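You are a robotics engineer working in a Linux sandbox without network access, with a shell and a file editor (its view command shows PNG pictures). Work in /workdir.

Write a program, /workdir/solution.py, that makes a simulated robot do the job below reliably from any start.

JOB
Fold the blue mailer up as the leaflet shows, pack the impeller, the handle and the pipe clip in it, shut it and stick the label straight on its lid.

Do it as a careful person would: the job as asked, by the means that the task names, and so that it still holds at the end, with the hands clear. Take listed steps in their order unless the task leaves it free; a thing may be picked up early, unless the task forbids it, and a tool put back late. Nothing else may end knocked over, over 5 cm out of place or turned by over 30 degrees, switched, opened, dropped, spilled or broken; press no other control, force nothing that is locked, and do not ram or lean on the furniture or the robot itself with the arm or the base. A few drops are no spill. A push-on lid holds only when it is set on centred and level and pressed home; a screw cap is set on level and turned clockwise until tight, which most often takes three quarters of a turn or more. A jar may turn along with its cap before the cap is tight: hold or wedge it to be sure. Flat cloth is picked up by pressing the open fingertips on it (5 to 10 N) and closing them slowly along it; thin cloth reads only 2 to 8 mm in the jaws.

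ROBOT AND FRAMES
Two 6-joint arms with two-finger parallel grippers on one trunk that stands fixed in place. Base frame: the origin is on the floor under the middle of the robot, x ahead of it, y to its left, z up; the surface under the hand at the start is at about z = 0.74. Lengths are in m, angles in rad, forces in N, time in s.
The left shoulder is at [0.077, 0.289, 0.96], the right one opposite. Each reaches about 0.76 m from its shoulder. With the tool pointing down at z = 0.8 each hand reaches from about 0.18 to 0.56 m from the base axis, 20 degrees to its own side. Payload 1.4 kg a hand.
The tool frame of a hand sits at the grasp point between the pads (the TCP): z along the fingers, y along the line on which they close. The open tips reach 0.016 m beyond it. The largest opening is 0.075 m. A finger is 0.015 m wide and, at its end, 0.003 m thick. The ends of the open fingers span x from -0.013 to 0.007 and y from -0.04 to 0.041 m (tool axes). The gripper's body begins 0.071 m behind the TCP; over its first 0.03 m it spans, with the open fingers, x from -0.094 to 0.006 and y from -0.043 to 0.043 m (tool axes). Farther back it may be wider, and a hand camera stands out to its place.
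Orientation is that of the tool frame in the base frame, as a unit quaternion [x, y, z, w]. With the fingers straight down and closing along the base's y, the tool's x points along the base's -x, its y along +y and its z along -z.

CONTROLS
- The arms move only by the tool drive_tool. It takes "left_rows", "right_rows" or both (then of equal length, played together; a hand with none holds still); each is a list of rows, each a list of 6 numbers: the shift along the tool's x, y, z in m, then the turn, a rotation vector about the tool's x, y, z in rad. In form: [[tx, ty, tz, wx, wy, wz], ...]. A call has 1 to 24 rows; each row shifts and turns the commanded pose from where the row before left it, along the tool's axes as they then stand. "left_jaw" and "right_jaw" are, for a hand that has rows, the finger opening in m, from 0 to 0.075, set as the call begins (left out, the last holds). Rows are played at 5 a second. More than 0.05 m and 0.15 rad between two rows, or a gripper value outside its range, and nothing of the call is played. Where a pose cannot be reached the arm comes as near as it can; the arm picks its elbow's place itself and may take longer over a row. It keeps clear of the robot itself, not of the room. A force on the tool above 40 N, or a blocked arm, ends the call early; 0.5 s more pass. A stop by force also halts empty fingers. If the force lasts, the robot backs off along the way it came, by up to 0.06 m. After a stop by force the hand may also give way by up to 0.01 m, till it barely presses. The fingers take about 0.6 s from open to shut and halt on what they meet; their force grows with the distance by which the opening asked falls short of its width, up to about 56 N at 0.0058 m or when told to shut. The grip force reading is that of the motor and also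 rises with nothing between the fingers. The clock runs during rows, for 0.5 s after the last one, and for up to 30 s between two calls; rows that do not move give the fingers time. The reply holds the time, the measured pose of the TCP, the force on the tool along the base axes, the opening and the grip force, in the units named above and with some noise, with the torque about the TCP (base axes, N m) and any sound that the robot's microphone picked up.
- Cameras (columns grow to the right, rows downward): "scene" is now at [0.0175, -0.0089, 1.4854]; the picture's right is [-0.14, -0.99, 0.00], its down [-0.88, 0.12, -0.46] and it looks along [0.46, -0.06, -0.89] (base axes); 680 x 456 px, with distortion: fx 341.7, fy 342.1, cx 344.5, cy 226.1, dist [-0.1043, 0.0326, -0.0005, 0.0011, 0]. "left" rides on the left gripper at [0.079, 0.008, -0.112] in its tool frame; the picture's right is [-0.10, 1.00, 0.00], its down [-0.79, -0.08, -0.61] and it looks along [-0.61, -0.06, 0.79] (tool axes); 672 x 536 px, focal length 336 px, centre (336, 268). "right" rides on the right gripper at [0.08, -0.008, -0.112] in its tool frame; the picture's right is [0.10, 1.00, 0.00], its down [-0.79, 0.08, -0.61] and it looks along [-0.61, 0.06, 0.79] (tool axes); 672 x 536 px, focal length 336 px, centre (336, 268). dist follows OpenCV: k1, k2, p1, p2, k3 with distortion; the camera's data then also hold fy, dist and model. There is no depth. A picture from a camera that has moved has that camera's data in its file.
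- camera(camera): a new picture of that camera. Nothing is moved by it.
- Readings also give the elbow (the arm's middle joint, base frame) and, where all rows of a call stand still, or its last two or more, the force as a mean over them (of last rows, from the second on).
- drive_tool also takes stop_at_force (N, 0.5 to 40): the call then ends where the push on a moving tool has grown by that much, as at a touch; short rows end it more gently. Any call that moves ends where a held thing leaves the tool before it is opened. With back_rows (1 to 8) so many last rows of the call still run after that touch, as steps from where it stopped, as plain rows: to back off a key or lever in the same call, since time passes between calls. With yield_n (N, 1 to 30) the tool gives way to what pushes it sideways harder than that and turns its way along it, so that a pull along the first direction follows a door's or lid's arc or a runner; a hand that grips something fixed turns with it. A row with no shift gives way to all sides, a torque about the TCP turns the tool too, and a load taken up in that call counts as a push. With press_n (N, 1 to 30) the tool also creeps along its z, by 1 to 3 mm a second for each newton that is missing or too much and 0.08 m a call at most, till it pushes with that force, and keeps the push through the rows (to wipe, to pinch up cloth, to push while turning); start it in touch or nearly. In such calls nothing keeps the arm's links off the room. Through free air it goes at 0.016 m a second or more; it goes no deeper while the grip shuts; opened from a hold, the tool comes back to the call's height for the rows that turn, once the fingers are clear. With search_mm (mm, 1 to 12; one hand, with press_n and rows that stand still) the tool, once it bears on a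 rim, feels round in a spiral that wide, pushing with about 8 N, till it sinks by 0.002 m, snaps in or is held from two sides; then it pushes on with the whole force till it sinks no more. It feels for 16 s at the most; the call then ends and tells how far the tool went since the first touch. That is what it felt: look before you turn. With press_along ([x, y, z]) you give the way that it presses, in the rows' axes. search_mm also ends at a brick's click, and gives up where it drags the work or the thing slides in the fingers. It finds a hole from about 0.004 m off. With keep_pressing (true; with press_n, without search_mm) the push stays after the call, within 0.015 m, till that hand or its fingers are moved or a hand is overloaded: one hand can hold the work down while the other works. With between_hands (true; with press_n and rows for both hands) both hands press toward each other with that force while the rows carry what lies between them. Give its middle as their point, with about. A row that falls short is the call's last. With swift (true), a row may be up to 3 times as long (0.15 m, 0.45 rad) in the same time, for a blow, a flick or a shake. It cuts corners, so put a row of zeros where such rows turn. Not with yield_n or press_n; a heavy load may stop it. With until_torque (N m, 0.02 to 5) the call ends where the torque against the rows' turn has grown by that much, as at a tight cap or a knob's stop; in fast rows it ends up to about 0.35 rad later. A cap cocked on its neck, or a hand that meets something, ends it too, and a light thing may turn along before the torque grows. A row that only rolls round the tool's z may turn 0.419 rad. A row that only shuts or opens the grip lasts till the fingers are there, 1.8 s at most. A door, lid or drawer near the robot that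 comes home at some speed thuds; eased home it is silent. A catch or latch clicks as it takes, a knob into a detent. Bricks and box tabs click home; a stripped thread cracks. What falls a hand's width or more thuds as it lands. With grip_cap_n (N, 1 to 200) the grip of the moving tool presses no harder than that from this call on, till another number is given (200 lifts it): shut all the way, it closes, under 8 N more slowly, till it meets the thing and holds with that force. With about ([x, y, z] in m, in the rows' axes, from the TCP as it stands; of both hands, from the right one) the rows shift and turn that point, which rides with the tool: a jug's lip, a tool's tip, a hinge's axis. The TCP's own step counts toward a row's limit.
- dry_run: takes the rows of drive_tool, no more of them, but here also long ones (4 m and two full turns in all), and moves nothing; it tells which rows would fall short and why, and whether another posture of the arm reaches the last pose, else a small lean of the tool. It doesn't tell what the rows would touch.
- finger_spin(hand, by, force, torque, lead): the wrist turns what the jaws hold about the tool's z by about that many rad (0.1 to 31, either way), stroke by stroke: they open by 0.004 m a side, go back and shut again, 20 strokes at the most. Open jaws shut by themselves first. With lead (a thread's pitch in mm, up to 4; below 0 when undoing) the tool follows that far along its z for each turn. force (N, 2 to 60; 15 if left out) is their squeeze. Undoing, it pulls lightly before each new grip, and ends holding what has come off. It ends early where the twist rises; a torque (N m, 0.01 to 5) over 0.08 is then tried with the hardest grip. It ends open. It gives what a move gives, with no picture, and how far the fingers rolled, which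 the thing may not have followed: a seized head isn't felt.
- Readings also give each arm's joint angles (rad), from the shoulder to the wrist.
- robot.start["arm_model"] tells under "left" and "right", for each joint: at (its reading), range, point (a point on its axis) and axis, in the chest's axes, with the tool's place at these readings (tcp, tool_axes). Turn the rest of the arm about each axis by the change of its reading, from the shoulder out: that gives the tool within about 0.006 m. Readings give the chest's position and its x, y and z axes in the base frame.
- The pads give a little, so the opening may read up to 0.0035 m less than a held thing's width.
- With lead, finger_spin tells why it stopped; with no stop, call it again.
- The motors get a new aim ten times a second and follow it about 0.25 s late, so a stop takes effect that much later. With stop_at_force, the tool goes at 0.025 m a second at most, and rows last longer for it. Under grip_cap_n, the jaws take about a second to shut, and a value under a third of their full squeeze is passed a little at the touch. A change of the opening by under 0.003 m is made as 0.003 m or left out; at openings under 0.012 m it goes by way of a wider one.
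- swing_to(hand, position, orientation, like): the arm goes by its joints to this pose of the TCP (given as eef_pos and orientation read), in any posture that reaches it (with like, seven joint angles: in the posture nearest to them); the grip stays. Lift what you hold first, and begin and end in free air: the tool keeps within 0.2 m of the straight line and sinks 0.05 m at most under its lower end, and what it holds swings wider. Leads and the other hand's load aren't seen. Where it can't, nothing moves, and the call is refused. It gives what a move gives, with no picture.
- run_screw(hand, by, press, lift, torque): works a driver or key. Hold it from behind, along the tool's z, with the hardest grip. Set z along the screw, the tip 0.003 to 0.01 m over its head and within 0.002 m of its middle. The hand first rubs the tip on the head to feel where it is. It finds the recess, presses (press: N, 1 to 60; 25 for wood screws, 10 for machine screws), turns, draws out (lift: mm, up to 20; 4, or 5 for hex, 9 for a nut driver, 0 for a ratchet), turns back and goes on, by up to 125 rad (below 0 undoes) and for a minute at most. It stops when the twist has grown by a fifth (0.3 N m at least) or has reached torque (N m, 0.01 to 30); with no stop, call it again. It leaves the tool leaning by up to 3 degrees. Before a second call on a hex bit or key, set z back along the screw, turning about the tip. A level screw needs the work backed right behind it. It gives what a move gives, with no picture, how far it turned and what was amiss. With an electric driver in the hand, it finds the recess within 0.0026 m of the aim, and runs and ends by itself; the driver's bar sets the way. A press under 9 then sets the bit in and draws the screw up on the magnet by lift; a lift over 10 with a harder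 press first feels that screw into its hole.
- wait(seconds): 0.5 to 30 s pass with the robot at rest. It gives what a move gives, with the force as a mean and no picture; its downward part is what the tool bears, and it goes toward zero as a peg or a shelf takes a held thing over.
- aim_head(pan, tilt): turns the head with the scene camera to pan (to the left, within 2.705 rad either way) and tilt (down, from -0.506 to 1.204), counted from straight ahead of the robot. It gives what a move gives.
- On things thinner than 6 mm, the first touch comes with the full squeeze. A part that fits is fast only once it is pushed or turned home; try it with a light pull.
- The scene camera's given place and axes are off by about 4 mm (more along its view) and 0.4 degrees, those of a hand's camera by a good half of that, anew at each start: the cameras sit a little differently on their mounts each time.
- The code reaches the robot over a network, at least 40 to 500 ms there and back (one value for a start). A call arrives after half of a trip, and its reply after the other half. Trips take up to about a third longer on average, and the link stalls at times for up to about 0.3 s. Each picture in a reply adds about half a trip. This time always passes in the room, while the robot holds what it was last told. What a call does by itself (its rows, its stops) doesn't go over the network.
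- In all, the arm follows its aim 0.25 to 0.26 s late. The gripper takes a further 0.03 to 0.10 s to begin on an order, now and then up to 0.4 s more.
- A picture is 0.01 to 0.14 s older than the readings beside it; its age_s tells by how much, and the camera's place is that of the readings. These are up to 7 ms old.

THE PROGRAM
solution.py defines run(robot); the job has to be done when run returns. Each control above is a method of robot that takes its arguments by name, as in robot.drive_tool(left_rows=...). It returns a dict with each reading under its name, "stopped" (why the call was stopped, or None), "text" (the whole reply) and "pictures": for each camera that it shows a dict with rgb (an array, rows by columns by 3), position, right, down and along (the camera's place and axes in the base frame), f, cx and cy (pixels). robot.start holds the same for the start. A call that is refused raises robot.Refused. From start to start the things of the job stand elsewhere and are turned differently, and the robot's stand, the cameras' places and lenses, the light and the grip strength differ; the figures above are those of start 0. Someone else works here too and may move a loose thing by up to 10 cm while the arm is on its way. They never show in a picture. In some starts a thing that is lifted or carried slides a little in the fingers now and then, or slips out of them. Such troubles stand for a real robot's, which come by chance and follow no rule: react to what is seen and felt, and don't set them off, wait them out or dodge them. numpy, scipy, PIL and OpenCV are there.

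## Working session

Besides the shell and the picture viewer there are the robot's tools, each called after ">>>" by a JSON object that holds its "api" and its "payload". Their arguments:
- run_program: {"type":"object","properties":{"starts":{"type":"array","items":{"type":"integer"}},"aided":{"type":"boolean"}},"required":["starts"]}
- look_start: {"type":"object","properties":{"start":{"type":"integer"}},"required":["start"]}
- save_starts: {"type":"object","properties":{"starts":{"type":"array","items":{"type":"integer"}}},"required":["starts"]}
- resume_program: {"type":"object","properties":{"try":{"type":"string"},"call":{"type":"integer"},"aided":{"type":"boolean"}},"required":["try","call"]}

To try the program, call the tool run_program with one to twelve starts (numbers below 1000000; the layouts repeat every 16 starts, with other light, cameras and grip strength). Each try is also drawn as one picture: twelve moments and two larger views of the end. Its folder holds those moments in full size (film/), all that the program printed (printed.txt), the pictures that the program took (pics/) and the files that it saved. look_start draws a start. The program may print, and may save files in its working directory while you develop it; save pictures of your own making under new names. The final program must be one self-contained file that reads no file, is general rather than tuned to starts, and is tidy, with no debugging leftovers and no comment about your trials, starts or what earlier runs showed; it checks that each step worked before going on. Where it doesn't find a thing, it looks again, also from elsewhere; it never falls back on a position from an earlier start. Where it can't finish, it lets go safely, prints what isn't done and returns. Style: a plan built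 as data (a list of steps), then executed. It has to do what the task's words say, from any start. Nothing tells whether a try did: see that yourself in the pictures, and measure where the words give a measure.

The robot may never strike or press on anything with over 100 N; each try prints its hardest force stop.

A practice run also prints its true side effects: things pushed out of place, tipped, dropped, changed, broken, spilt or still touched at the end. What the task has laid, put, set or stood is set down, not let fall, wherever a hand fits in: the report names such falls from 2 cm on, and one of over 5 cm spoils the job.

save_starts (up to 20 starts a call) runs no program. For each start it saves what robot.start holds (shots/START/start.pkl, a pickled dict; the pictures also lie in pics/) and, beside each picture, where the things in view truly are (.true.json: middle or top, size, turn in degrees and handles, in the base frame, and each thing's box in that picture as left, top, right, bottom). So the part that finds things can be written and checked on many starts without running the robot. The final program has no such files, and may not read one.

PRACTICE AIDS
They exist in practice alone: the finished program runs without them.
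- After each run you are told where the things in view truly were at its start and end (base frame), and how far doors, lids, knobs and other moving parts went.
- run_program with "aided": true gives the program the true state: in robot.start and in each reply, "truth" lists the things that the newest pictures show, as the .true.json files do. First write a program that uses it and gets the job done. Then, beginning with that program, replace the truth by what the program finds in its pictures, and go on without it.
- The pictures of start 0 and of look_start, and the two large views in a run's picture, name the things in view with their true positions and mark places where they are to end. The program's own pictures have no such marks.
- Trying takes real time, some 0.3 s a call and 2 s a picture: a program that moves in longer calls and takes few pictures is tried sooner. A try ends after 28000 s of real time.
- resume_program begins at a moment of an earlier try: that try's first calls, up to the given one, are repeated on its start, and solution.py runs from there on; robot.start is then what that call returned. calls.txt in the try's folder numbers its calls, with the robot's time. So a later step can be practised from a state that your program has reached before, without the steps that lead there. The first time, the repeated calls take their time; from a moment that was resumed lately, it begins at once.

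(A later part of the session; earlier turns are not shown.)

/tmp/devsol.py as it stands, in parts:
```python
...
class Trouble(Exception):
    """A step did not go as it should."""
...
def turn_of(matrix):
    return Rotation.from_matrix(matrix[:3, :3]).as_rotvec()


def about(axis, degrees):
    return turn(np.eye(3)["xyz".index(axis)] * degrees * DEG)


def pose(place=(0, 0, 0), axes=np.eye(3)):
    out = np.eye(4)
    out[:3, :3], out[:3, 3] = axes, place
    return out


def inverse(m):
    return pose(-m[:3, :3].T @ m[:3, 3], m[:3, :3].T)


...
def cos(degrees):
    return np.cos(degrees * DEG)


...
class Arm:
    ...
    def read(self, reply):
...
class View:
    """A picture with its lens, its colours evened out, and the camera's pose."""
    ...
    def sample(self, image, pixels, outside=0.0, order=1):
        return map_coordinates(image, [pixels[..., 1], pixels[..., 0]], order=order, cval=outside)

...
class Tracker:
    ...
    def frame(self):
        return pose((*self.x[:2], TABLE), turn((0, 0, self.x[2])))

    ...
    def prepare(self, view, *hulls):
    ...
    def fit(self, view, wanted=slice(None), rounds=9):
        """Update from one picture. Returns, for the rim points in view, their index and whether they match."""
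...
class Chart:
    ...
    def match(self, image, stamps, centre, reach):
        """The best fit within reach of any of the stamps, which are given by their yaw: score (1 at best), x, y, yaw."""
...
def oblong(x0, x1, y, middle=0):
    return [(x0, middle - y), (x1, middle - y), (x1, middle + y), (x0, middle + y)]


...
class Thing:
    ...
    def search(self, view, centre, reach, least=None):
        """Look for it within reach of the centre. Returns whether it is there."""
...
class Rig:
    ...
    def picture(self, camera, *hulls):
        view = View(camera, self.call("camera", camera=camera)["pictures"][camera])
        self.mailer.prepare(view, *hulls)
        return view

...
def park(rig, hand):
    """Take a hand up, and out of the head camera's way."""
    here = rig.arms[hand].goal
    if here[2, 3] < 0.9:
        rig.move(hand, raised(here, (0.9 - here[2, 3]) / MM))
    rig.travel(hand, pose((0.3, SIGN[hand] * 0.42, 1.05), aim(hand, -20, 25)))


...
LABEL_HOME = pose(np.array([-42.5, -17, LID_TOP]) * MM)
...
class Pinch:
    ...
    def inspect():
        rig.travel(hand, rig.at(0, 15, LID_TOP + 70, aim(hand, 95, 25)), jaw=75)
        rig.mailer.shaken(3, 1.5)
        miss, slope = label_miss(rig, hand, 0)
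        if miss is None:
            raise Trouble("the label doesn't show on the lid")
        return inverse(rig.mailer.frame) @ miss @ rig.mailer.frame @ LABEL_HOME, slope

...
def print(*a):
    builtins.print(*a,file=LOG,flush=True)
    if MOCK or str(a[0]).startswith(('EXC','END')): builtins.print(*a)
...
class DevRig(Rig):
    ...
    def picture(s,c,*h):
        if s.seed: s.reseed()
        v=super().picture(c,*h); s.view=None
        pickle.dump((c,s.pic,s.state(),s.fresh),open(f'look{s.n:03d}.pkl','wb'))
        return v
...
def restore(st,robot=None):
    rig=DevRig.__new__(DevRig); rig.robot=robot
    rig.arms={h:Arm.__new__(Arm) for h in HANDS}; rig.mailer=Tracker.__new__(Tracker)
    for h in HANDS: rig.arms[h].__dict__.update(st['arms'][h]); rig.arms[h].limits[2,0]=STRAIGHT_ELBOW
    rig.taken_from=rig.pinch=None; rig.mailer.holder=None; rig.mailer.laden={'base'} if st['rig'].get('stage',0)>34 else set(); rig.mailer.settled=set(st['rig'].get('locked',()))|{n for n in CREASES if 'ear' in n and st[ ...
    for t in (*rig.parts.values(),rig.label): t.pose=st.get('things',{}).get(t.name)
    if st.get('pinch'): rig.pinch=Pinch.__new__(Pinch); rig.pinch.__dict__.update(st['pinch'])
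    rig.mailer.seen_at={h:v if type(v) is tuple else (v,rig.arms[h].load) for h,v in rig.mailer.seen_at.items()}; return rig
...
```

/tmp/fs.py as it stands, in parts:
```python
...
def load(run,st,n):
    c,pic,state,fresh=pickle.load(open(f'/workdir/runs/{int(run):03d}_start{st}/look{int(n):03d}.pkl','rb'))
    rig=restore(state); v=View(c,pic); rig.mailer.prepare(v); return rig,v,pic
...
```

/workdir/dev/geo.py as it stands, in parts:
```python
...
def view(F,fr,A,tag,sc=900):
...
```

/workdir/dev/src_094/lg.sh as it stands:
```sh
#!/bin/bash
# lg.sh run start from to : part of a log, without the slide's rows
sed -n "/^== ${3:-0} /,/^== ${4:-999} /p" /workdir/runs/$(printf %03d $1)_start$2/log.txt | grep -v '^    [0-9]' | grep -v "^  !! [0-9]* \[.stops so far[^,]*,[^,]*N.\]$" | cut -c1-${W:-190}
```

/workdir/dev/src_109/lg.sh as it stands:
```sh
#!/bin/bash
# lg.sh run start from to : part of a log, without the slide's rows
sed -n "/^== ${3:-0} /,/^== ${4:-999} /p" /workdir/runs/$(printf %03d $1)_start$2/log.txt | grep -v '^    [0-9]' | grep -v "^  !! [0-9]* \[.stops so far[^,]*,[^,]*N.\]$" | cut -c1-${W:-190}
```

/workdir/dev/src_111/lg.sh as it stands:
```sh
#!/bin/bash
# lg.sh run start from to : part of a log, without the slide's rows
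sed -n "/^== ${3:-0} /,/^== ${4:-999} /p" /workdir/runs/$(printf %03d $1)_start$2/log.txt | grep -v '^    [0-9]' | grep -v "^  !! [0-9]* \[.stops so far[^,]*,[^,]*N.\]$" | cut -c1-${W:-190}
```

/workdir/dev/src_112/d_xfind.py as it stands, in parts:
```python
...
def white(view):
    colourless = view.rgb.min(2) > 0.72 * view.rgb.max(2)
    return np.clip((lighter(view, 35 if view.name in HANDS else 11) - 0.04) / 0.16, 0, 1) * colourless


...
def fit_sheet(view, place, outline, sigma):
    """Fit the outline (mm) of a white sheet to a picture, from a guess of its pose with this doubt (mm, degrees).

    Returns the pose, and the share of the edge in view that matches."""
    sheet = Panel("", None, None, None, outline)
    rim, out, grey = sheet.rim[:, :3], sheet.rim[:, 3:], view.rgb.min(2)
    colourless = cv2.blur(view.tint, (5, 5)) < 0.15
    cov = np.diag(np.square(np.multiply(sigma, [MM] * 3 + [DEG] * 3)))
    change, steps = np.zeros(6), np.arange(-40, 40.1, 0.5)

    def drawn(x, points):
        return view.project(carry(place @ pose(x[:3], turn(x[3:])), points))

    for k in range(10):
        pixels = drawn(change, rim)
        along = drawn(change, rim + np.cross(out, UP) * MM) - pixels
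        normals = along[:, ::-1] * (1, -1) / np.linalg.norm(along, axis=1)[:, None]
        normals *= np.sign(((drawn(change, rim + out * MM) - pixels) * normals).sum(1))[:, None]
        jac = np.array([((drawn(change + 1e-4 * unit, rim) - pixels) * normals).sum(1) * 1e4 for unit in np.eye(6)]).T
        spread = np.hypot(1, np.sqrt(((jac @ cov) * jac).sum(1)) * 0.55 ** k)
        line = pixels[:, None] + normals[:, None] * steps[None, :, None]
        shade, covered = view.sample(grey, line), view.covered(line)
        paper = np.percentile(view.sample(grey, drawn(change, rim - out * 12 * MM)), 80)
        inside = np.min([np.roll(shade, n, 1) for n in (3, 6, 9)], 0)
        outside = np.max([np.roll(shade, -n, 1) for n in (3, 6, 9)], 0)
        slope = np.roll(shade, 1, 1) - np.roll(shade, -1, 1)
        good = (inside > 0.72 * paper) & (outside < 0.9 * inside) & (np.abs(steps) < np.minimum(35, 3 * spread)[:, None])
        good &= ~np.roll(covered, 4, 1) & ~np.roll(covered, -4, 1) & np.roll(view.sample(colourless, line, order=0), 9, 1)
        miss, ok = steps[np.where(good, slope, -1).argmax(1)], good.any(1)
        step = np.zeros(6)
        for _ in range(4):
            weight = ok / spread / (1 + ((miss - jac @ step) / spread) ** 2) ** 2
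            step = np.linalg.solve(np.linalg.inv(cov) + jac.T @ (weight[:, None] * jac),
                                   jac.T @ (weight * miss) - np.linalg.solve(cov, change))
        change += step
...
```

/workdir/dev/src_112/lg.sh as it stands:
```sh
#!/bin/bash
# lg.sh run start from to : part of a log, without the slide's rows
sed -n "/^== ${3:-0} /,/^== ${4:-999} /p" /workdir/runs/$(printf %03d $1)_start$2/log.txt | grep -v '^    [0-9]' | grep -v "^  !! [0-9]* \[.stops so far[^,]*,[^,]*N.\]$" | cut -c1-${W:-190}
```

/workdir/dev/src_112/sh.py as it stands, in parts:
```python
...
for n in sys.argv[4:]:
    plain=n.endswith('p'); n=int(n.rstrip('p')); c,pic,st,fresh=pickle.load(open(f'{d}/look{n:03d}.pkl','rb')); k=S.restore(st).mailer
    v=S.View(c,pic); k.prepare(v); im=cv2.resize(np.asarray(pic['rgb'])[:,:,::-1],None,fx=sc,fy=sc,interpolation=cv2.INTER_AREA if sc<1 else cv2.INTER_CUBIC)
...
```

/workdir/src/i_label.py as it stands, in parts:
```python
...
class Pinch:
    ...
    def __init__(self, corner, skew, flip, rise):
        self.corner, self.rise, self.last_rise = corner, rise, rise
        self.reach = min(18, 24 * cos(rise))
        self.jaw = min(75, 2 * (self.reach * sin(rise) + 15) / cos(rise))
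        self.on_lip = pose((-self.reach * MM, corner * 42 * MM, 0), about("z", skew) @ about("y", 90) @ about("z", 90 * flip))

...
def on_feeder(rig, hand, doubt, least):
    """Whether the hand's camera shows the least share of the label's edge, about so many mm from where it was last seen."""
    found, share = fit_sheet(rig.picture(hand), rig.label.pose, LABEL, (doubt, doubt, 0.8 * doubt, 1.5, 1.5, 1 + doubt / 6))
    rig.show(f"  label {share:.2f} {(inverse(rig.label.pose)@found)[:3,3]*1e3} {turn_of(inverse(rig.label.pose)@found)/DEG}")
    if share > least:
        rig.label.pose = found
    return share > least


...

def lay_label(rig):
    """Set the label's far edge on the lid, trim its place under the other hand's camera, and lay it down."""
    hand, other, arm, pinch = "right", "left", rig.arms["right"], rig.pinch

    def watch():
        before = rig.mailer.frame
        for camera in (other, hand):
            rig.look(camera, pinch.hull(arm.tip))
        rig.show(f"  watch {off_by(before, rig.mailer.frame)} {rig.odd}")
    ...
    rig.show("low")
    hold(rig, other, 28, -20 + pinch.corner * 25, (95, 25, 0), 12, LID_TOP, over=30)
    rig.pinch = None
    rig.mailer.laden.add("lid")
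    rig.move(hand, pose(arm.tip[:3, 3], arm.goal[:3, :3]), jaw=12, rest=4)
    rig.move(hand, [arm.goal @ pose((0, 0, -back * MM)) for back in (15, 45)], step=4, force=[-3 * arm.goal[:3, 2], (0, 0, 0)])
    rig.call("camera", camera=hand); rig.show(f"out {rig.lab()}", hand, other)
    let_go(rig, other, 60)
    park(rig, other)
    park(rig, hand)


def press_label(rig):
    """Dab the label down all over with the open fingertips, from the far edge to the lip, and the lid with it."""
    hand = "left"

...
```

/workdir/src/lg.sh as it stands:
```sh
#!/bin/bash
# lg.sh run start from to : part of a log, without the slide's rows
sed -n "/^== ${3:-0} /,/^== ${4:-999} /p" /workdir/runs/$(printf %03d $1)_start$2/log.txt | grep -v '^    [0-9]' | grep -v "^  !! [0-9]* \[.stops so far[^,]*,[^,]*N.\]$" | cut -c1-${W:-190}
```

View /tmp/m.png

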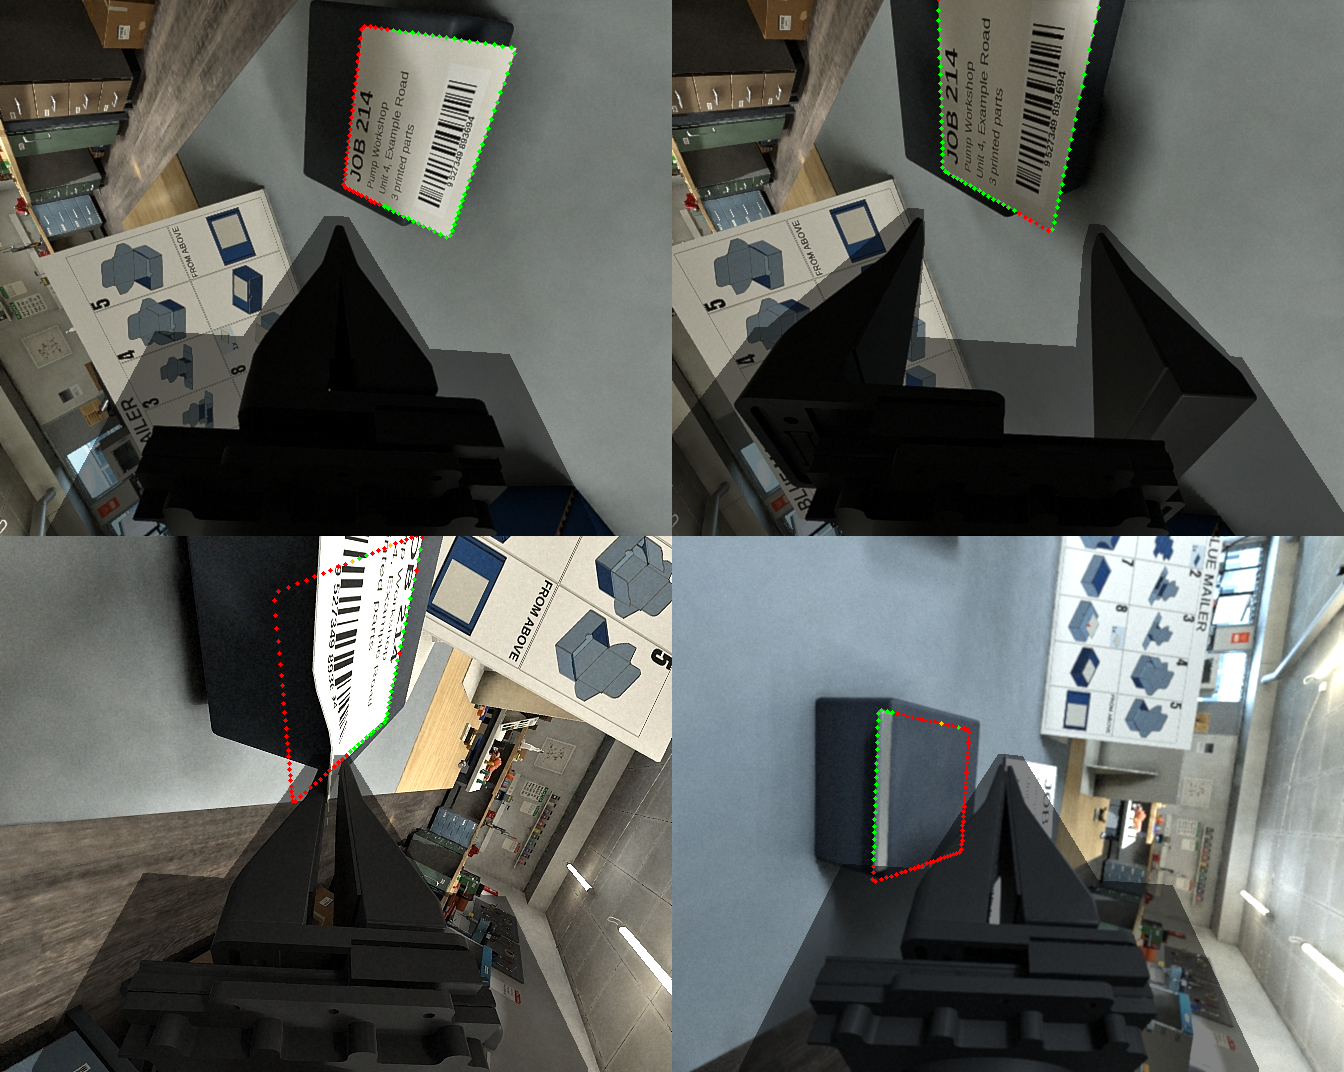

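```bash
cat > /tmp/fs4.py <<'E'
import sys,pickle,os,re,glob,inspect; os.chdir('/tmp'); sys.path.insert(0,'/tmp'); import devsol as S, numpy as np
src=inspect.getsource(S.fit_sheet)
def variant(*subs):
    s=src
    for a,b in subs: assert a in s,a; s=s.replace(a,b)
    d=dict(S.__dict__); exec(s,d); return d['fit_sheet']
W=(('view.rgb.min(2)','view.rgb[..., 0] - 0.7*np.clip(view.blue,-15,15)'),('0.9 * inside','0.92 * inside'))
V={'old':variant(),'w72':variant(*W),'w60':variant(*W,('0.72 * paper','0.6 * paper')),'w50':variant(*W,('0.72 * paper','0.5 * paper'))}
R={k:{v:[] for v in V} for k in ('far','near','gone','stay','held','lid')}; D={k:{v:[] for v in V} for k in R}
for d in sorted(glob.glob('/workdir/runs/*_start*')):
    if int(d.split('/')[-1][:3])<int(sys.argv[1]): continue
    try: L=open(d+'/log.txt').read()
    except: continue
    peeled=near=False; step=''
    for l in L.split('\n'):
        if l.startswith('pinch '): peeled=near=False
        if l.startswith('=='): step=l.split()[2]
        if l.startswith('peel'): peeled=True
        m=re.match(r'  (label|miss) (\S+) \[([^\]]*)\].*#(\d+)',l)
        if not m: continue
        n=int(m.group(4))
        try: c,pic,st,fr=pickle.load(open(f'{d}/look{n:03d}.pkl','rb'))
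        except Exception as e: continue
        rig=S.restore(st); v=S.View(c,pic); rig.mailer.prepare(v)
        if m.group(1)=='label':
            doubt=5 if peeled else 4 if near else 12; kind=('stay' if d.endswith('214') else 'gone') if peeled else 'near' if near else 'far'
            args=(rig.label.pose,S.LABEL,(doubt,doubt,.8*doubt,1.5,1.5,1+doubt/6))
            if float(m.group(2))>0.65 and not peeled and not (d.endswith('214') and n==791): near=True
        else:
            slope=28 if step=='lay_label' else 0; kind='gone' if d.endswith('214') else 'held' if slope else 'lid'
            rig.mailer.fit(v); args=(rig.mailer.frame@S.LABEL_HOME@S.pose(S.FAR_EDGE)@S.pose(axes=S.about('y',slope)),S.oblong(-91,0,50),(7,7,2,4,1+slope/5,4))
        p0=None; o=f'{d[-12:]} {n} {kind}'; odd=False
        for k,f in V.items():
            p,sh=f(v,*args); p0=p if p0 is None else p0; dd=np.linalg.norm((p-p0)[:3,3])*1e3; a=np.linalg.norm(S.turn_of(S.inverse(p0)@p))/S.DEG
            R[kind][k].append(sh); D[kind][k].append(dd); o+=f' | {k} {sh:.2f} d{dd:.1f} a{a:.1f}'; odd|=kind!='gone' and (dd>1.2 or a>1.2 or sh<0.6)
        if odd: print(o,flush=True)
for kind in R:
    for k in V: x=np.array(R[kind][k]); print(kind,k,len(x),np.percentile(x,[0,10,50,90,100]).round(2).tolist() if len(x) else '')
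E
python3 /tmp/fs4.py 105 2>&1 | cut -c1-200
```

```text
110_start143 909 held | old 0.72 d0.0 a0.0 | w72 0.72 d0.0 a0.1 | w60 0.72 d1.2 a1.4 | w50 0.76 d0.7 a0.7
111_start175 871 held | old 0.26 d0.0 a0.0 | w72 0.25 d3.2 a1.6 | w60 0.28 d5.7 a5.0 | w50 0.26 d5.1 a3.6
113_start214 769 far | old 0.62 d0.0 a0.0 | w72 1.00 d35.6 a1.5 | w60 1.00 d35.7 a1.6 | w50 1.00 d35.7 a1.6
113_start214 770 far | old 0.63 d0.0 a0.0 | w72 0.99 d35.8 a1.4 | w60 0.99 d35.6 a1.5 | w50 0.99 d35.6 a1.5
113_start214 771 far | old 0.63 d0.0 a0.0 | w72 1.00 d34.9 a1.7 | w60 1.00 d35.0 a1.7 | w50 1.00 d35.0 a1.7
113_start214 807 stay | old 0.55 d0.0 a0.0 | w72 0.59 d0.0 a0.0 | w60 0.81 d0.0 a0.3 | w50 1.00 d0.1 a0.3
far old 34 [0.62, 0.66, 0.99, 1.0, 1.0]
far w72 34 [0.95, 0.98, 1.0, 1.0, 1.0]
far w60 34 [0.97, 0.99, 1.0, 1.0, 1.0]
far w50 34 [0.97, 0.99, 1.0, 1.0, 1.0]
near old 29 [0.81, 0.89, 0.95, 1.0, 1.0]
near w72 29 [0.83, 0.9, 0.97, 1.0, 1.0]
near w60 29 [0.91, 0.96, 0.99, 1.0, 1.0]
near w50 29 [0.91, 0.97, 0.99, 1.0, 1.0]
gone old 32 [0.0, 0.0, 0.08, 0.3, 0.44]
gone w72 32 [0.0, 0.0, 0.09, 0.3, 0.45]
gone w60 32 [0.0, 0.0, 0.12, 0.3, 0.45]
gone w50 32 [0.0, 0.0, 0.13, 0.31, 0.45]
stay old 1 [0.55, 0.55, 0.55, 0.55, 0.55]
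stay w72 1 [0.59, 0.59, 0.59, 0.59, 0.59]
stay w60 1 [0.81, 0.81, 0.81, 0.81, 0.81]
stay w50 1 [1.0, 1.0, 1.0, 1.0, 1.0]
held old 72 [0.26, 0.94, 0.98, 1.0, 1.02]
held w72 72 [0.25, 0.94, 0.98, 1.0, 1.02]
held w60 72 [0.28, 0.94, 0.98, 1.0, 1.02]
held w50 72 [0.26, 0.94, 0.98, 1.0, 1.02]
lid old 53 [0.98, 0.99, 1.0, 1.0, 1.0]
lid w72 53 [0.98, 1.0, 1.0, 1.0, 1.0]
lid w60 53 [0.98, 1.0, 1.0, 1.0, 1.0]
lid w50 53 [0.98, 1.0, 1.0, 1.0, 1.0]
```

```bash
cat > /tmp/fs5.py <<'E'
import sys,pickle,os,re,glob,inspect; os.chdir('/tmp'); sys.path.insert(0,'/tmp'); import devsol as S, numpy as np
for d in sorted(glob.glob('/workdir/runs/*_start*')):
    if int(d.split('/')[-1][:3])<int(sys.argv[1]): continue
    try: L=open(d+'/log.txt').read()
    except: continue
    o=d[-12:]
    for m in [re.search(r'^pinch .*#(\d+)',L,re.M),re.search(r'^== \d+ press_label @(\d+)',L,re.M)]:
        if not m: continue
        n=int(m.group(1))+(m.group(0)[0]=='=')
        try: c,pic,st,fr=pickle.load(open(f'{d}/look{n:03d}.pkl','rb'))
        except Exception as e: continue
        rig=S.restore(st); v=S.View(c,pic); rig.mailer.prepare(v)
        rig.label.search(v,rig.label.pose[:2,3],0.03); o+=f' {c} {rig.label.score:.2f}'
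    print(o)
E
python3 /tmp/fs5.py 105
```

```text
110_start143 scene 0.92 scene 0.47
110_start147 scene 0.89 scene 0.36
110_start148 scene 0.92 scene 0.50
110_start150 scene 0.92 scene 0.38
111_start161 scene 0.91 scene 0.47
111_start162 scene 0.92 scene 0.41
111_start163 scene 0.91
111_start164 scene 0.93 scene 0.47
111_start165 scene 0.94 scene 0.47
111_start166 scene 0.90 scene 0.32
111_start167 scene 0.91 scene 0.53
111_start168 scene 0.92 scene 0.48
111_start169 scene 0.93 scene 0.46
111_start170 scene 0.93 scene 0.37
111_start173 scene 0.93 scene 0.43
111_start175 scene 0.93 scene 0.58
113_start213 scene 0.94 scene 0.47
113_start214 scene 0.92 scene 0.92
113_start215 scene 0.94 scene 0.50
113_start216 scene 0.92 scene 0.47
113_start219 scene 0.91 scene 0.45
113_start220 scene 0.91 scene 0.31
113_start222 scene 0.91 scene 0.57
113_start223 scene 0.94 scene 0.45
113_start224 scene 0.93 scene 0.40
113_start227 scene 0.91 scene 0.33
113_start239 scene 0.94 scene 0.42
113_start243 scene 0.87 scene 0.51
114_start222
115_start222
116_start239
```

```bash
cd /workdir/src; cat > /tmp/e6.py <<'E'
import sys; sys.path.insert(0,'/tmp'); from ed import sub
sub('d_xfind.py','''    rim, out, grey = sheet.rim[:, :3], sheet.rim[:, 3:], view.rgb.min(2)
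''','''    rim, out = sheet.rim[:, :3], sheet.rim[:, 3:]
    warmth = view.rgb[..., 0] - 0.7 * np.clip(view.blue, -15, 15)
''')
sub('d_xfind.py','view.sample(grey, line)','view.sample(warmth, line)')
sub('d_xfind.py','view.sample(grey, drawn','view.sample(warmth, drawn')
sub('d_xfind.py','(inside > 0.72 * paper) & (outside < 0.9 * inside)','(inside > 0.5 * paper) & (outside < 0.92 * inside)')
sub('d_xfind.py','of a white sheet','of a cream-white sheet')
sub('i_label.py','24 * cos(rise)','21 * cos(rise)')
sub('i_label.py','''    park(rig, other)
    park(rig, hand)

''','''    park(rig, other)
    park(rig, hand)
    if rig.label.search(rig.picture("scene"), rig.label.pose[:2, 3], 0.03, 0.78):
        rig.mailer.laden.remove("lid")
        raise Trouble("the label has stayed on its feeder")

''')
E
python3 /tmp/e6.py; grep -n "laden" *.py | cut -c1-200; python3 /tmp/curl.py 105 | cut -c1-200 | tail -40; cat /tmp/curl.py
```

```text
d_track.py:118:        self.laden, self.settled = set(), set()
d_track.py:305:            view.paint(masks[int(name in self.laden)], carry(m, PANELS[name].corners))
g_parts.py:208:    rig.mailer.laden.add("base")
i_label.py:99:    if rig.pinch or "lid" in rig.mailer.laden:
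i_label.py:161:    rig.mailer.laden.add("lid")
i_label.py:169:        rig.mailer.laden.remove("lid")
z_dev.py:64:    rig.taken_from=rig.pinch=None; rig.mailer.holder=None; rig.mailer.laden={'base'} if st['rig'].get('stage',0)>34 else set(); rig.mailer.settled=set(st['rig'].get('locked',()))|{n for n 
110_start143 est 91.9 92.3 arcs ['103'] | pre back 92 lid 2 lw 6 lbe 86 front 87 | up back 72 lw 56 | wiped back 76 front 87 lt 44 li 112 | seats 4 10
110_start147 est 88.8 88.7 arcs ['103'] | pre back 89 lid 2 lw 6 lbe 82 front 86 | up back 84 lw 6 | wiped back 86 front 86 lt 98 li 62 | seats 1 1
110_start148 est 85.5 85.8 arcs ['103'] | pre back 86 lid 2 lw 6 lbe 89 front 88 | up back 86 lw 6 | wiped back 86 front 88 lt 99 li 61 | seats 1 1
110_start150 est 89.1 90.0 arcs ['103'] | pre back 90 lid 1 lw 6 lbe 82 front 88 | up back 86 lw 6 | wiped back 86 front 88 lt 98 li 61 | seats 1 1
111_start161 est 86.6 87.2 arcs ['92'] | pre back 87 lid -0 lw 6 lbe 83 front 88 | up back 84 lw 6 | wiped back 86 front 88 lt 99 li 60 | seats 1 1
111_start162 est 88.3 88.7 arcs ['92'] | pre back 89 lid 2 lw 6 lbe 81 front 88 | up back 84 lw 6 | wiped back 86 front 88 lt 98 li 61 | seats 1 2
111_start163 est 85.8 85.8 arcs ['92'] | pre back 86 lid 2 lw 7 lbe 84 front 86 | up back 86 lw 7 | wiped back 86 front 87 lt 98 li 62 | seats 1 1
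111_start164 est 83.7 84.3 arcs ['92'] | pre back 84 lid 3 lw 7 lbe 83 front 88 | up back 83 lw 7 | wiped back 84 front 88 lt 94 li 65 | seats 1 1
111_start165 est 85.1 85.9 arcs ['92'] | pre back 86 lid -0 lw 6 lbe 89 front 86 | up back 86 lw 6 | wiped back 86 front 86 lt 98 li 60 | seats 1 1
111_start166 est 85.4 85.8 arcs ['92'] | pre back 86 lid 3 lw 6 lbe 83 front 88 | up back 84 lw 6 | wiped back 86 front 88 lt 96 li 64 | seats 1 1
111_start167 est 83.4 84.4 arcs ['92'] | pre back 84 lid -1 lw 7 lbe 85 front 88 | up back 84 lw 7 | wiped back 84 front 88 lt 94 li 66 | seats 1 1
111_start168 est 88.0 88.5 arcs ['92'] | pre back 89 lid 1 lw 6 lbe 82 front 88 | up back 85 lw 6 | wiped back 85 front 88 lt 99 li 60 | seats 1 2
111_start169 est 87.2 87.7 arcs ['92'] | pre back 88 lid 2 lw 6 lbe 83 front 87 | up back 85 lw 6 | wiped back 85 front 87 lt 99 li 62 | seats 1 1
111_start170 est 85.4 85.7 arcs ['92'] | pre back 86 lid -0 lw 6 lbe 86 front 82 | up back 86 lw 6 | wiped back 86 front 82 lt 67 li 95 | seats 4 10
111_start173 est 87.3 88.0 arcs ['92'] | pre back 90 lid 1 lw 10 lbe 82 front 88 | up back 85 lw 10 | wiped back 85 front 88 lt 98 li 61 | seats 1 1
111_start175 est 85.7 86.0 arcs ['92'] | pre back 86 lid 1 lw 5 lbe 79 front 87 | up back 81 lw 5 | wiped back 83 front 87 lt 85 li 76 | seats 1 1
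113_start213 est 85.0 85.7 arcs ['92'] | pre back 86 lid -0 lw 6 lbe 88 front 88 | up back 86 lw 6 | wiped back 86 front 88 lt 99 li 61 | seats 1 1
113_start214 est 84.0 84.4 arcs ['92'] | pre back 84 lid 3 lw 6 lbe 84 front 89 | up back 84 lw 6 | wiped back 84 front 89 lt 98 li 62 | seats 1 1
113_start215 est 86.3 86.8 arcs ['92'] | pre back 87 lid -0 lw 6 lbe 85 front 87 | up back 87 lw 6 | wiped back 87 front 87 lt 98 li 61 | seats 1 1
113_start216 est 87.9 88.7 arcs ['92'] | pre back 88 lid 2 lw 6 lbe 84 front 88 | up back 86 lw 6 | wiped back 86 front 88 lt 99 li 60 | seats 1 1
113_start219 est 83.1 83.7 arcs ['92'] | pre back 84 lid 0 lw 6 lbe 83 front 88 | up back 84 lw 6 | wiped back 84 front 88 lt 92 li 69 | seats 1 1
113_start220 est 87.9 88.5 arcs ['92'] | pre back 88 lid -0 lw 6 lbe 85 front 87 | up back 88 lw 6 | wiped back 88 front 87 lt 99 li 61 | seats 1 2
113_start222 est 90.4 90.6 arcs ['91'] | pre back 91 lid 2 lw 6 lbe 85 front 89 | up back 78 lw 6 | wiped back 80 front 89 lt 66 li 94 | seats 3 4
113_start223 est 84.8 85.4 arcs ['92'] | pre back 85 lid 2 lw 9 lbe 80 front 88 | up back 81 lw 9 | wiped back 83 front 88 lt 85 li 77 | seats 1 2
113_start224 est 87.4 87.9 arcs ['92'] | pre back 87 lid 1 lw 7 lbe 82 front 88 | up back 84 lw 7 | wiped back 86 front 88 lt 88 li 73 | seats 1 1
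113_start227 est 84.8 85.0 arcs ['92'] | pre back 85 lid -0 lw 7 lbe 84 front 86 | up back 85 lw 7 | wiped back 85 front 87 lt 98 li 61 | seats 1 1
113_start239 est 85.9 86.3 arcs ['92'] | pre back 86 lid 1 lw 8 lbe 78 front 88 | up back 80 lw 8 | wiped back 82 front 88 lt 85 li 76 | seats 1 1
113_start243 est 83.5 84.0 arcs ['92'] | pre back 84 lid 1 lw 8 lbe 85 front 86 | up back 84 lw 8 | wiped back 86 front 88 lt 96 li 62 | seats 1 1
import re,glob,sys
for d in sorted(glob.glob('/workdir/runs/*_start*')):
    if int(d.split('/')[-1][:3])<int(sys.argv[1]): continue
    try: L=open(d+'/log.txt').read()
    except: continue
    m=re.search(r'== \d+ curl_wall left',L); w=re.search(r'== \d+ wipe_wall left',L); k=re.search(r'== \d+ lock_wall left.*?\n(.*?)\n== ',L,re.S)
    if not(m and w and k): continue
    def last(n,e):
        r=re.findall(rf' {n}=(-?\d+)',L[:e]); return r[-1] if r else '?'
    est=re.findall(r'measure back likely \d+ -> ([\d.]+)\S* true (\S+)',L[:m.start()])[-1]
    rb=re.search(r'== 18 right_back.*?\n(.*?)== 19',L,re.S); arcs=re.findall(r'arc (\d+) now (\d+)',rb.group(1)) if rb else ''
    print(d[-12:],'est',*est,'arcs',[a for a,_ in arcs],'| pre back',last('back',m.start()),'lid',last('lid',m.start()),'lw',last('lw',m.start()),'lbe',last('lbe',m.start()),'front',last('front',m.start()),'| up back',last('back',w.start()),'lw',last('lw',w.start()),'| wiped back',last('back',k.start()),'front',last('front',k.start()),'lt',last('lt',k.start()),'li',last('li',k.start()),'| seats',len(re.findall(r'^press',k.group(1),re.M)),len(re.findall(r'^eased 13',k.group(1),re.M)))
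```

```bash
cd /workdir/src; ./lg.sh 113 222 6 23 | grep -v "^  arc\|^  check\|^  look" | cut -c1-200 | head -120
```

```text
== 6 prise_wing left @115 t=199
hold #123 r:[130.5 -14.7  -4.1] F[-1 -1 23] j0.0/38 box(313,11,0) e(3,-1,0) 
edge #131 l:[189.2 133.2   4.6] F[-6  9  4] j0.0/38 box(313,11,0) e(7,-3,-1) 
  measure left wing likely 8 -> 6.9+-0.6 true 6.3 #138 box(313,11,0) e(10,-4,-1) lw=6
== 7 lift_back left @141 t=247
hold #146 r:[ 12.4 -30.2  -5.5] F[-3 -1 26] j0.0/38 
in #153 l:[191.6 117.   36.9] F[0 4 5] j74.8/0 
root #154 l:[183.   51.5  41.8] F[-4  4  2] j75.0/0 back=6 lw=22
up #155 l:[130.7  60.9 137. ] F[ 5  1 -5] j75.0/0 back=57 lw=17 lid=6
  measure back likely 21 -> 25.2+-1.6 true 25.8 #158 box(313,11,0) e(8,-2,-0) back=26 lw=9 lid=1
== 8 raise_back left @158 t=282
hold #179 r:[  13.1 -152.    -1.7] F[ 1  0 20] j0.0/38 box(314,10,0) e(8,-2,-1) lid=1
root 5 136 #186 l:[15.3 43.2 46.3] F[0 0 5] j0.0/33 back=136 lbe=-2 lid=2 rbe=-2
press 3.0 polar 141.5 #188 l:[10.7 43.4 42.2] F[ 4 -1  5] j0.0/33 back=140 lbe=-7 rbe=-7
press 4.5 polar 142.0 #189 l:[10.3 43.8 41.9] F[4 0 5] j0.0/32 lbe=-9 rbe=-9
press 5.9 polar 143.5 #190 l:[ 9.2 44.  40.6] F[3 0 6] j0.0/32 back=142 lbe=-11 rbe=-11
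press 6.8 polar 144.9 #191 l:[ 8.  44.4 39.7] F[3 1 5] j0.0/33 lbe=-14 rbe=-14
press 5.6 polar 144.6 #192 l:[ 8.3 43.9 39.8] F[4 0 5] j0.0/32 
press 4.4 polar 144.6 #193 l:[ 8.5 43.8 39.6] F[3 1 5] j0.0/32 
press 3.2 polar 144.5 #194 l:[ 8.7 43.5 39.7] F[3 0 5] j0.0/32 
  measure back likely 86 -> 83.4+-0.9 true 83.6 #198 box(313,11,0) e(9,-3,-1) back=84 rbe=-1
root 7 132 #208 l:[17.3 41.1 50.1] F[ 0 -1  4] j0.0/32 back=137 lbe=-4 lid=2 rbe=-4
press 3.0 polar 141.5 #210 l:[10.2 41.5 42.6] F[ 1  1 11] j0.0/33 back=145 lbe=-18 rbe=-18
press 5.7 polar 144.4 #211 l:[ 8.3 41.9 40.1] F[ 2  0 12] j0.0/32 back=147 lbe=-25 rbe=-25
press 7.6 polar 146.8 #212 l:[ 6.9 42.7 38. ] F[ 2  0 12] j0.0/32 back=149 lbe=-30 rbe=-30
press 8.8 polar 149.1 #213 l:[ 5.4 42.8 36. ] F[ 2  0 13] j0.0/32 back=151 lbe=-38 lid=-0 rbe=-38
press 7.6 polar 150.2 #214 l:[ 4.9 42.5 34.9] F[ 3  0 10] j0.0/33 lbe=-44 rbe=-44
press 6.4 polar 150.7 #215 l:[ 4.8 42.3 34.4] F[ 0  1 10] j0.0/33 back=153 lbe=-46 lid=-2 rbe=-46
press 5.2 polar 151.0 #216 l:[ 4.8 41.6 34. ] F[-1  1  9] j0.0/33 lbe=-49 rbe=-49
  measure back likely 86 -> 93.0+-1.0 true 92.3 #220 back=92 lid=2 rbe=-24
== 9 flatten_wing left @223 t=446
pinched #229 l:[ 48.6  67.1 136.3] F[-3 -1  0] j2.2/49 box(311,11,-1) e(13,-2,-0) lbe=-24 lw=2
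  measure left wing likely 4 -> 7.0+-0.8 true 6.5 #232 lw=6
== 10 step_back @232 t=463
back #236 
== 11 move_on @236 t=471
stroke left 8 [ 30. 200.   3.] [ 0.9 -1.4 -9.9] to [420.  75.] 0 #236 
stroke right 8 [  30. -200.    3.] [ 0.9  1.4 -9.9] to [420.  75.] 0 #241 
  end [ 0.9 -0.7  0.2] [ 3.8 -1.1 -0.4] #251 
shoved #258 box(401,67,3) e(12,-4,-1) 
== 12 raise_front right @258 t=512
tipped #264 l:[162.1   6.1 118.8] F[-6  2  0] j0.0/36 box(413,68,2,t21) e(-2,-6,-1) back=70 lbe=-19 lid=-0 rbe=-19
fork #266 r:[-83.8 -41.3  50.1] F[-3 -2  2] j55.7/0 
shut #269 r:[-76.5 -38.1  55.9] F[-2 -2  2] j3.4/14 box(409,70,1,t11) e(2,-8,0) back=78 front=41
down #271 r:[-77.  -40.8  33.9] F[-3 -1  5] j3.4/14 box(408,68,2) e(3,-6,-1) front=54
over #273 r:[-35.7 -44.1  39.7] F[-3 -1  3] j3.1/12 box(418,67,1) e(-7,-5,0) front=97
  measure front likely 55 -> 55.2+-0.6 true 55.0 #276 box(409,68,2) e(11,-6,-1) front=55
== 13 hold_front right @276 t=565
held #286 r:[-60.2 -27.8  41.1] F[-3 -1  8] j2.5/50 box(409,67,1) e(11,-5,-1) front=85
== 14 right_back left @286 t=577
  measure back likely 86 -> 90.0+-1.1 true 90.7 #296 
== 15 fold_ear left back @296 t=596
  ear at -19 was -24 true -18.9 #299 box(409,67,1) e(13,-6,-1) 
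  measure back likely 72 -> 72.6+-0.6 true 73.4 #318 box(408,67,1) e(14,-5,-2) lbe=85
  measure left back ear likely 85 -> 85.5+-0.6 true 84.9 #319 
== 16 fold_ear left front @319 t=643
  ear at 0 was -1 true 0.0 #322 box(408,67,1) e(15,-6,-2) 
  measure left front ear likely 85 -> 87.2+-0.9 true 86.6 #338 lfe=87
== 17 lift_wall left 137 18 @338 t=684
rolled [15.9  0.5 -1.5] li91 lo1 b40 ro9 ri2 #343 l:[-23.4 254.5  25.9] F[ 1  2 -2] j0.0/35 r:[-61.  -53.   72.2] F[1 1 0] j2.5/51 box(405,50,0,t15) e(21,11,-1) back=79 ro=3 rt=8
under #344 l:[ -8.1 181.1  47.7] F[-2 -3  2] j0.0/36 box(406,50,0,t15) e(20,11,-1) 
lifted #348 l:[ -3.6 131.4 109. ] F[ 2  2 -3] j0.0/36 r:[-60.1 -27.3  41. ] F[-1 -5  9] j2.5/50 box(405,61,1) e(16,-5,-1) li=6 lo=62 lt=7 ro=1
  measure left outer likely 30 -> 30.8+-0.3 true ? #350 box(405,61,1) e(16,-6,-2) li=1 rt=1
== 18 right_back left @351 t=710
  measure back likely 86 -> 90.4+-0.9 true 90.6 #360 
== 19 right_front right @360 t=727
front righted #361 r:[-55.1 -25.3  41. ] F[-3 -4  9] j2.5/50 front=89
== 20 curl_wall left @361 t=729
up #366 l:[ -6.6  98.7 122.9] F[ 3  2 -2] j0.0/36 box(409,57,-1) e(13,-6,-1) back=78 lbe=87 lfe=89 li=4 lo=81 lt=5
== 21 wipe_wall left @369 t=745
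wipe 57 48 [ 1.1 -0.  -3.1] #370 l:[-5.8 64.2 72.7] F[-1  3  0] j47.6/0 lbe=94 li=15 lo=90 lt=65 lid=-0
wipe 56 38 [ 0.8 -0.  -3.8] #371 l:[-3.5 66.7 61.8] F[-3  4  5] j37.8/1 li=39 lt=71
wipe 50 34 [ 1.  -0.  -4.4] #372 l:[-0.4 67.  51.5] F[-3  4  7] j34.2/1 li=64
wipe 40 32 [ 2.7 -0.1 -3. ] #373 l:[ 4.6 68.2 37.7] F[0 3 6] j31.4/2 li=84 lt=67
wipe 28 30 [ 5.  -0.1 -0.5] #374 l:[12.9 71.1 23.8] F[-2  0  4] j28.8/2 lbe=92 li=96 lt=64
wipe 20 30 [ 9.1 -0.3 -1.7] #375 l:[16.1 71.4 22. ] F[-5  1 14] j29.1/2 back=80
wipe 19 30 [10.  -0.3 -3.6] #376 l:[18.2 69.8 22.3] F[-11   2  15] j29.1/3 box(413,56,-2) e(12,-6,-0) li=94 lt=66
== 22 lock_wall left @376 t=756 l-res [-15.3  42.1 -24.6 -55.2  12.9  -3.6]
close #377 l:[14.8 78.1 23.2] F[ 5  3 -4] j8.7/33 box(411,56,-1,t1) e(13,-6,-1) lbe=90 li=113
press 20 #378 l:[14.2 84.9 20.3] F[-4  0 28] j8.7/34 back=82
eased 13 #379 l:[17.3 83.3 22.5] F[-4  2 26] j12.6/1 box(412,56,-1) e(13,-6,-1) li=107 lt=70
eased 0 #380 l:[17.  84.  22.4] F[-2  2 28] j9.8/27 li=110
eased 13 #381 l:[17.9 83.3 23.5] F[-5  2 26] j12.9/1 
eased 0 #382 l:[17.4 84.  22.6] F[-6  3 26] j9.5/30 lfe=91
eased 13 #383 l:[17.2 83.2 22.7] F[-5  2 26] j12.6/0 
close #385 l:[15.6 80.8 29.7] F[ 4 -2  0] j8.7/29 box(410,58,0) e(13,-7,-1) li=114 lt=66
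press 22 #386 l:[13.1 86.1 25. ] F[-9 -1 26] j8.7/31 
  !! 387 ['heard: click, click']
eased 13 #387 l:[12.2 84.2 22.3] F[-4  2 24] j12.6/0 li=99 lt=81
close #389 l:[16.2 82.4 38.3] F[ 4 -2 -1] j9.2/31 box(409,60,1) e(13,-7,-2) back=88 li=97 lt=84
press 22 #390 l:[13.6 87.2 33.7] F[-7 -2 24] j9.2/30 
  !! 391 ['stopped in row 2 (left hand): the force on the tool passed its limit at 40 N (the readings are from after the stop); the commanded pose is now the measured one']
== 23 hold_wall left @393 t=790
```

```bash
cat > /tmp/keep.py <<'E'
import re,glob,sys
rows=[]
for d in sorted(glob.glob('/workdir/runs/*_start*')):
    if int(d.split('/')[-1][:3])<int(sys.argv[1]): continue
    try: L=open(d+'/log.txt').read()
    except: continue
    def part(k): 
        m=re.search(rf'== {k} .*?\n(.*?)\n== ',L,re.S); return m.group(1) if m and not m.group(1).startswith('==') else ''
    f=lambda s:re.findall(r'measure back likely \d+ -> ([\d.]+)\S* true (\S+)',s)
    a=f(part(8))
    if not a: continue
    rows.append((float(a[-1][0]),d[-12:],[x for x,_ in a],'14:',[x for x,_ in f(part(14))],'15:',[x for x,_ in f(part(15))],'18:',[x for x,_ in f(part(18))]))
for r in sorted(rows): print(*r)
E
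python3 /tmp/keep.py 111; cd /workdir/src; ./lg.sh 113 239 0 9 | grep -n -B3 -A3 "blocked" | cut -c1-260 | head -70
```

```text
84.4 111_start167 ['82.9', '84.4'] 14: ['83.9'] 15: ['68.7'] 18: ['83.4']
84.5 111_start164 ['84.5'] 14: ['84.5'] 15: ['66.8'] 18: ['83.7']
84.5 113_start214 ['84.5'] 14: ['84.0'] 15: ['68.2'] 18: ['84.0']
85.0 113_start223 ['85.0'] 14: ['85.0'] 15: ['71.1'] 18: ['84.8']
85.1 113_start227 ['85.1'] 14: ['83.7'] 15: ['83.7', '69.0'] 18: ['84.8']
85.2 111_start175 ['85.2'] 14: ['85.1'] 15: ['72.4'] 18: ['85.7']
85.3 113_start219 ['83.6', '85.3'] 14: ['83.0', '83.5'] 15: ['66.7'] 18: ['83.1']
85.5 111_start170 ['83.3', '85.5'] 14: ['85.0'] 15: ['66.4'] 18: ['85.4']
85.6 111_start165 ['82.5', '85.6'] 14: ['84.9'] 15: ['84.9', '66.2'] 18: ['85.1']
85.6 113_start213 ['84.0', '85.6'] 14: ['84.8'] 15: ['85.1', '68.8'] 18: ['85.0']
86.0 111_start163 ['82.2', '86.0'] 14: ['85.0'] 15: ['85.7', '66.7'] 18: ['85.8']
86.0 113_start239 ['86.0'] 14: ['85.2'] 15: ['72.5'] 18: ['85.9']
86.2 113_start243 ['80.6', '83.8', '86.2'] 14: ['84.0'] 15: ['83.7', '67.2'] 18: ['83.5']
86.3 111_start166 ['86.3'] 14: ['84.7'] 15: ['69.0'] 18: ['85.4']
86.3 113_start215 ['86.3'] 14: ['85.8'] 15: ['87.0', '68.6'] 18: ['86.3']
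87.2 111_start169 ['83.6', '87.2'] 14: ['86.5'] 15: ['86.5', '70.4'] 18: ['87.2']
87.3 111_start161 ['83.0', '87.3'] 14: ['86.6'] 15: ['86.5', '71.7'] 18: ['86.6']
87.4 111_start173 ['81.6', '82.9', '87.4'] 14: ['86.6'] 15: ['73.1'] 18: ['87.3']
87.4 113_start224 ['83.7', '87.4'] 14: ['86.5'] 15: ['66.1'] 18: ['87.4']
87.9 111_start168 ['84.1', '87.9'] 14: ['87.4'] 15: ['89.4', '71.2'] 18: ['88.0']
87.9 113_start216 ['83.3', '87.9'] 14: ['87.1'] 15: ['88.4', '75.1'] 18: ['87.9']
87.9 113_start220 ['80.7', '87.9'] 14: ['88.1'] 15: ['88.7', '72.4'] 18: ['87.9']
89.1 111_start162 ['83.6', '89.1'] 14: ['88.4'] 15: ['72.3'] 18: ['88.3']
93.0 113_start222 ['83.4', '93.0'] 14: ['90.0'] 15: ['72.6'] 18: ['90.4']
33-shoved #110 box(394,14,223) e(6,1,-360) 
34-stroke right 3 [ 69. 205.   0.] [ 2.2 -1.3 -9.7] to [411.1  56.8] -120 #110 
35-  end [4.7 4.2 6.3] #123 
36:  !! 126 ['stopped in row 16 (right hand): the arm was blocked; the commanded pose is now the measured one']
37:EXC 5 @127 the move was cut short: stopped in row 16 (right hand): the arm was blocked; the commanded pose is now the mea ['lay_out', 'shove', 'stroke']
38:Trouble in raising the back wall: the move was cut short: stopped in row 16 (right hand): the arm was blocked; the commanded pose is now the measured one.
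39-stock front0/? back-0/? lid-0/? tuck1/0.0 lo-0/? lt1/? li1/? lfe1/? lbe1/? lw-1/0.0 ro-1/0.0 rt1/0.0 ri1/0.0 rfe1/0.0 rbe-2/? rw-1/? #130 box(398,51,240) e(6,1,-360) 
40-stroke left 3 [-83. 154.   0.] [ 5.   0.  -8.7] to [357.9  72.3] -108 #130 
41-  strayed left [ -0.3  40.  -44.8  26.  -10.7  14.6] [1.3 2.2 0.8] #134 
--
80-shoved #307 box(325,34,0) e(1,3,1) 
81-== 6 prise_wing left @307 t=539
82-hold #315 r:[136.8 -16.2   3. ] F[-6 -5 29] j0.0/41 box(326,35,0) e(0,2,1) 
83:  !! 316 ['stopped in row 1 (right hand): the arm was blocked (hand on something outside); the commanded pose is now the measured one']
84:  !! 317 ['stopped in row 5 (right hand): the arm was blocked (hand on something outside); the commanded pose is now the measured one']
85:EXC 6 @318 the move was cut short: stopped in row 5 (right hand): the arm was blocked (hand on something outside); the co ['prise_wing', 'move', 'play']
86:Trouble in raising the back wall: the move was cut short: stopped in row 5 (right hand): the arm was blocked (hand on something outside); the commanded pose is now the measured one.
87-stock front0/? back-0/? lid0/? tuck-0/? lo0/-0.0 lt-1/-0.0 li1/0.0 lfe1/0.0 lbe0/0.0 lw-1/? ro-0/? rt0/? ri0/0.1 rfe0/? rbe0/? rw1/? #324 box(325,34,0) e(2,4,1) 
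88-== 4 step_back @324 t=569 r-res [-38.  -19.4  51.9 -21.5 -34.7 -10.5]
89-back #327 
90-== 5 lay_out @327 t=572 r-res [-37.8 -18.5  50.9 -21.4 -34.9 -10.4]
91-== 6 prise_wing left @327 t=572 r-res [-37.8 -18.5  50.9 -21.4 -34.9 -10.4]
92:  !! 335 ['stopped in row 5 (right hand): the arm was blocked (hand on something outside); the commanded pose is now the measured one']
93:EXC 6 @336 the move was cut short: stopped in row 5 (right hand): the arm was blocked (hand on something outside); the co ['prise_wing', 'hold', 'move']
94:Trouble in raising the back wall: the move was cut short: stopped in row 5 (right hand): the arm was blocked (hand on something outside); the commanded pose is now the measured one.
95-stock front-1/? back-0/? lid1/? tuck-1/? lo-0/0.0 lt-0/-0.0 li1/0.0 lfe2/0.0 lbe1/0.0 lw-1/? ro-0/? rt0/? ri1/0.1 rfe-1/? rbe-0/? rw-0/? #342 box(331,39,1) e(2,4,1) 
96-== 4 step_back @342 t=598 r-res [-46.1  -9.6  40.5  -8.9 -36.6 -23. ]
97-back #345 
```

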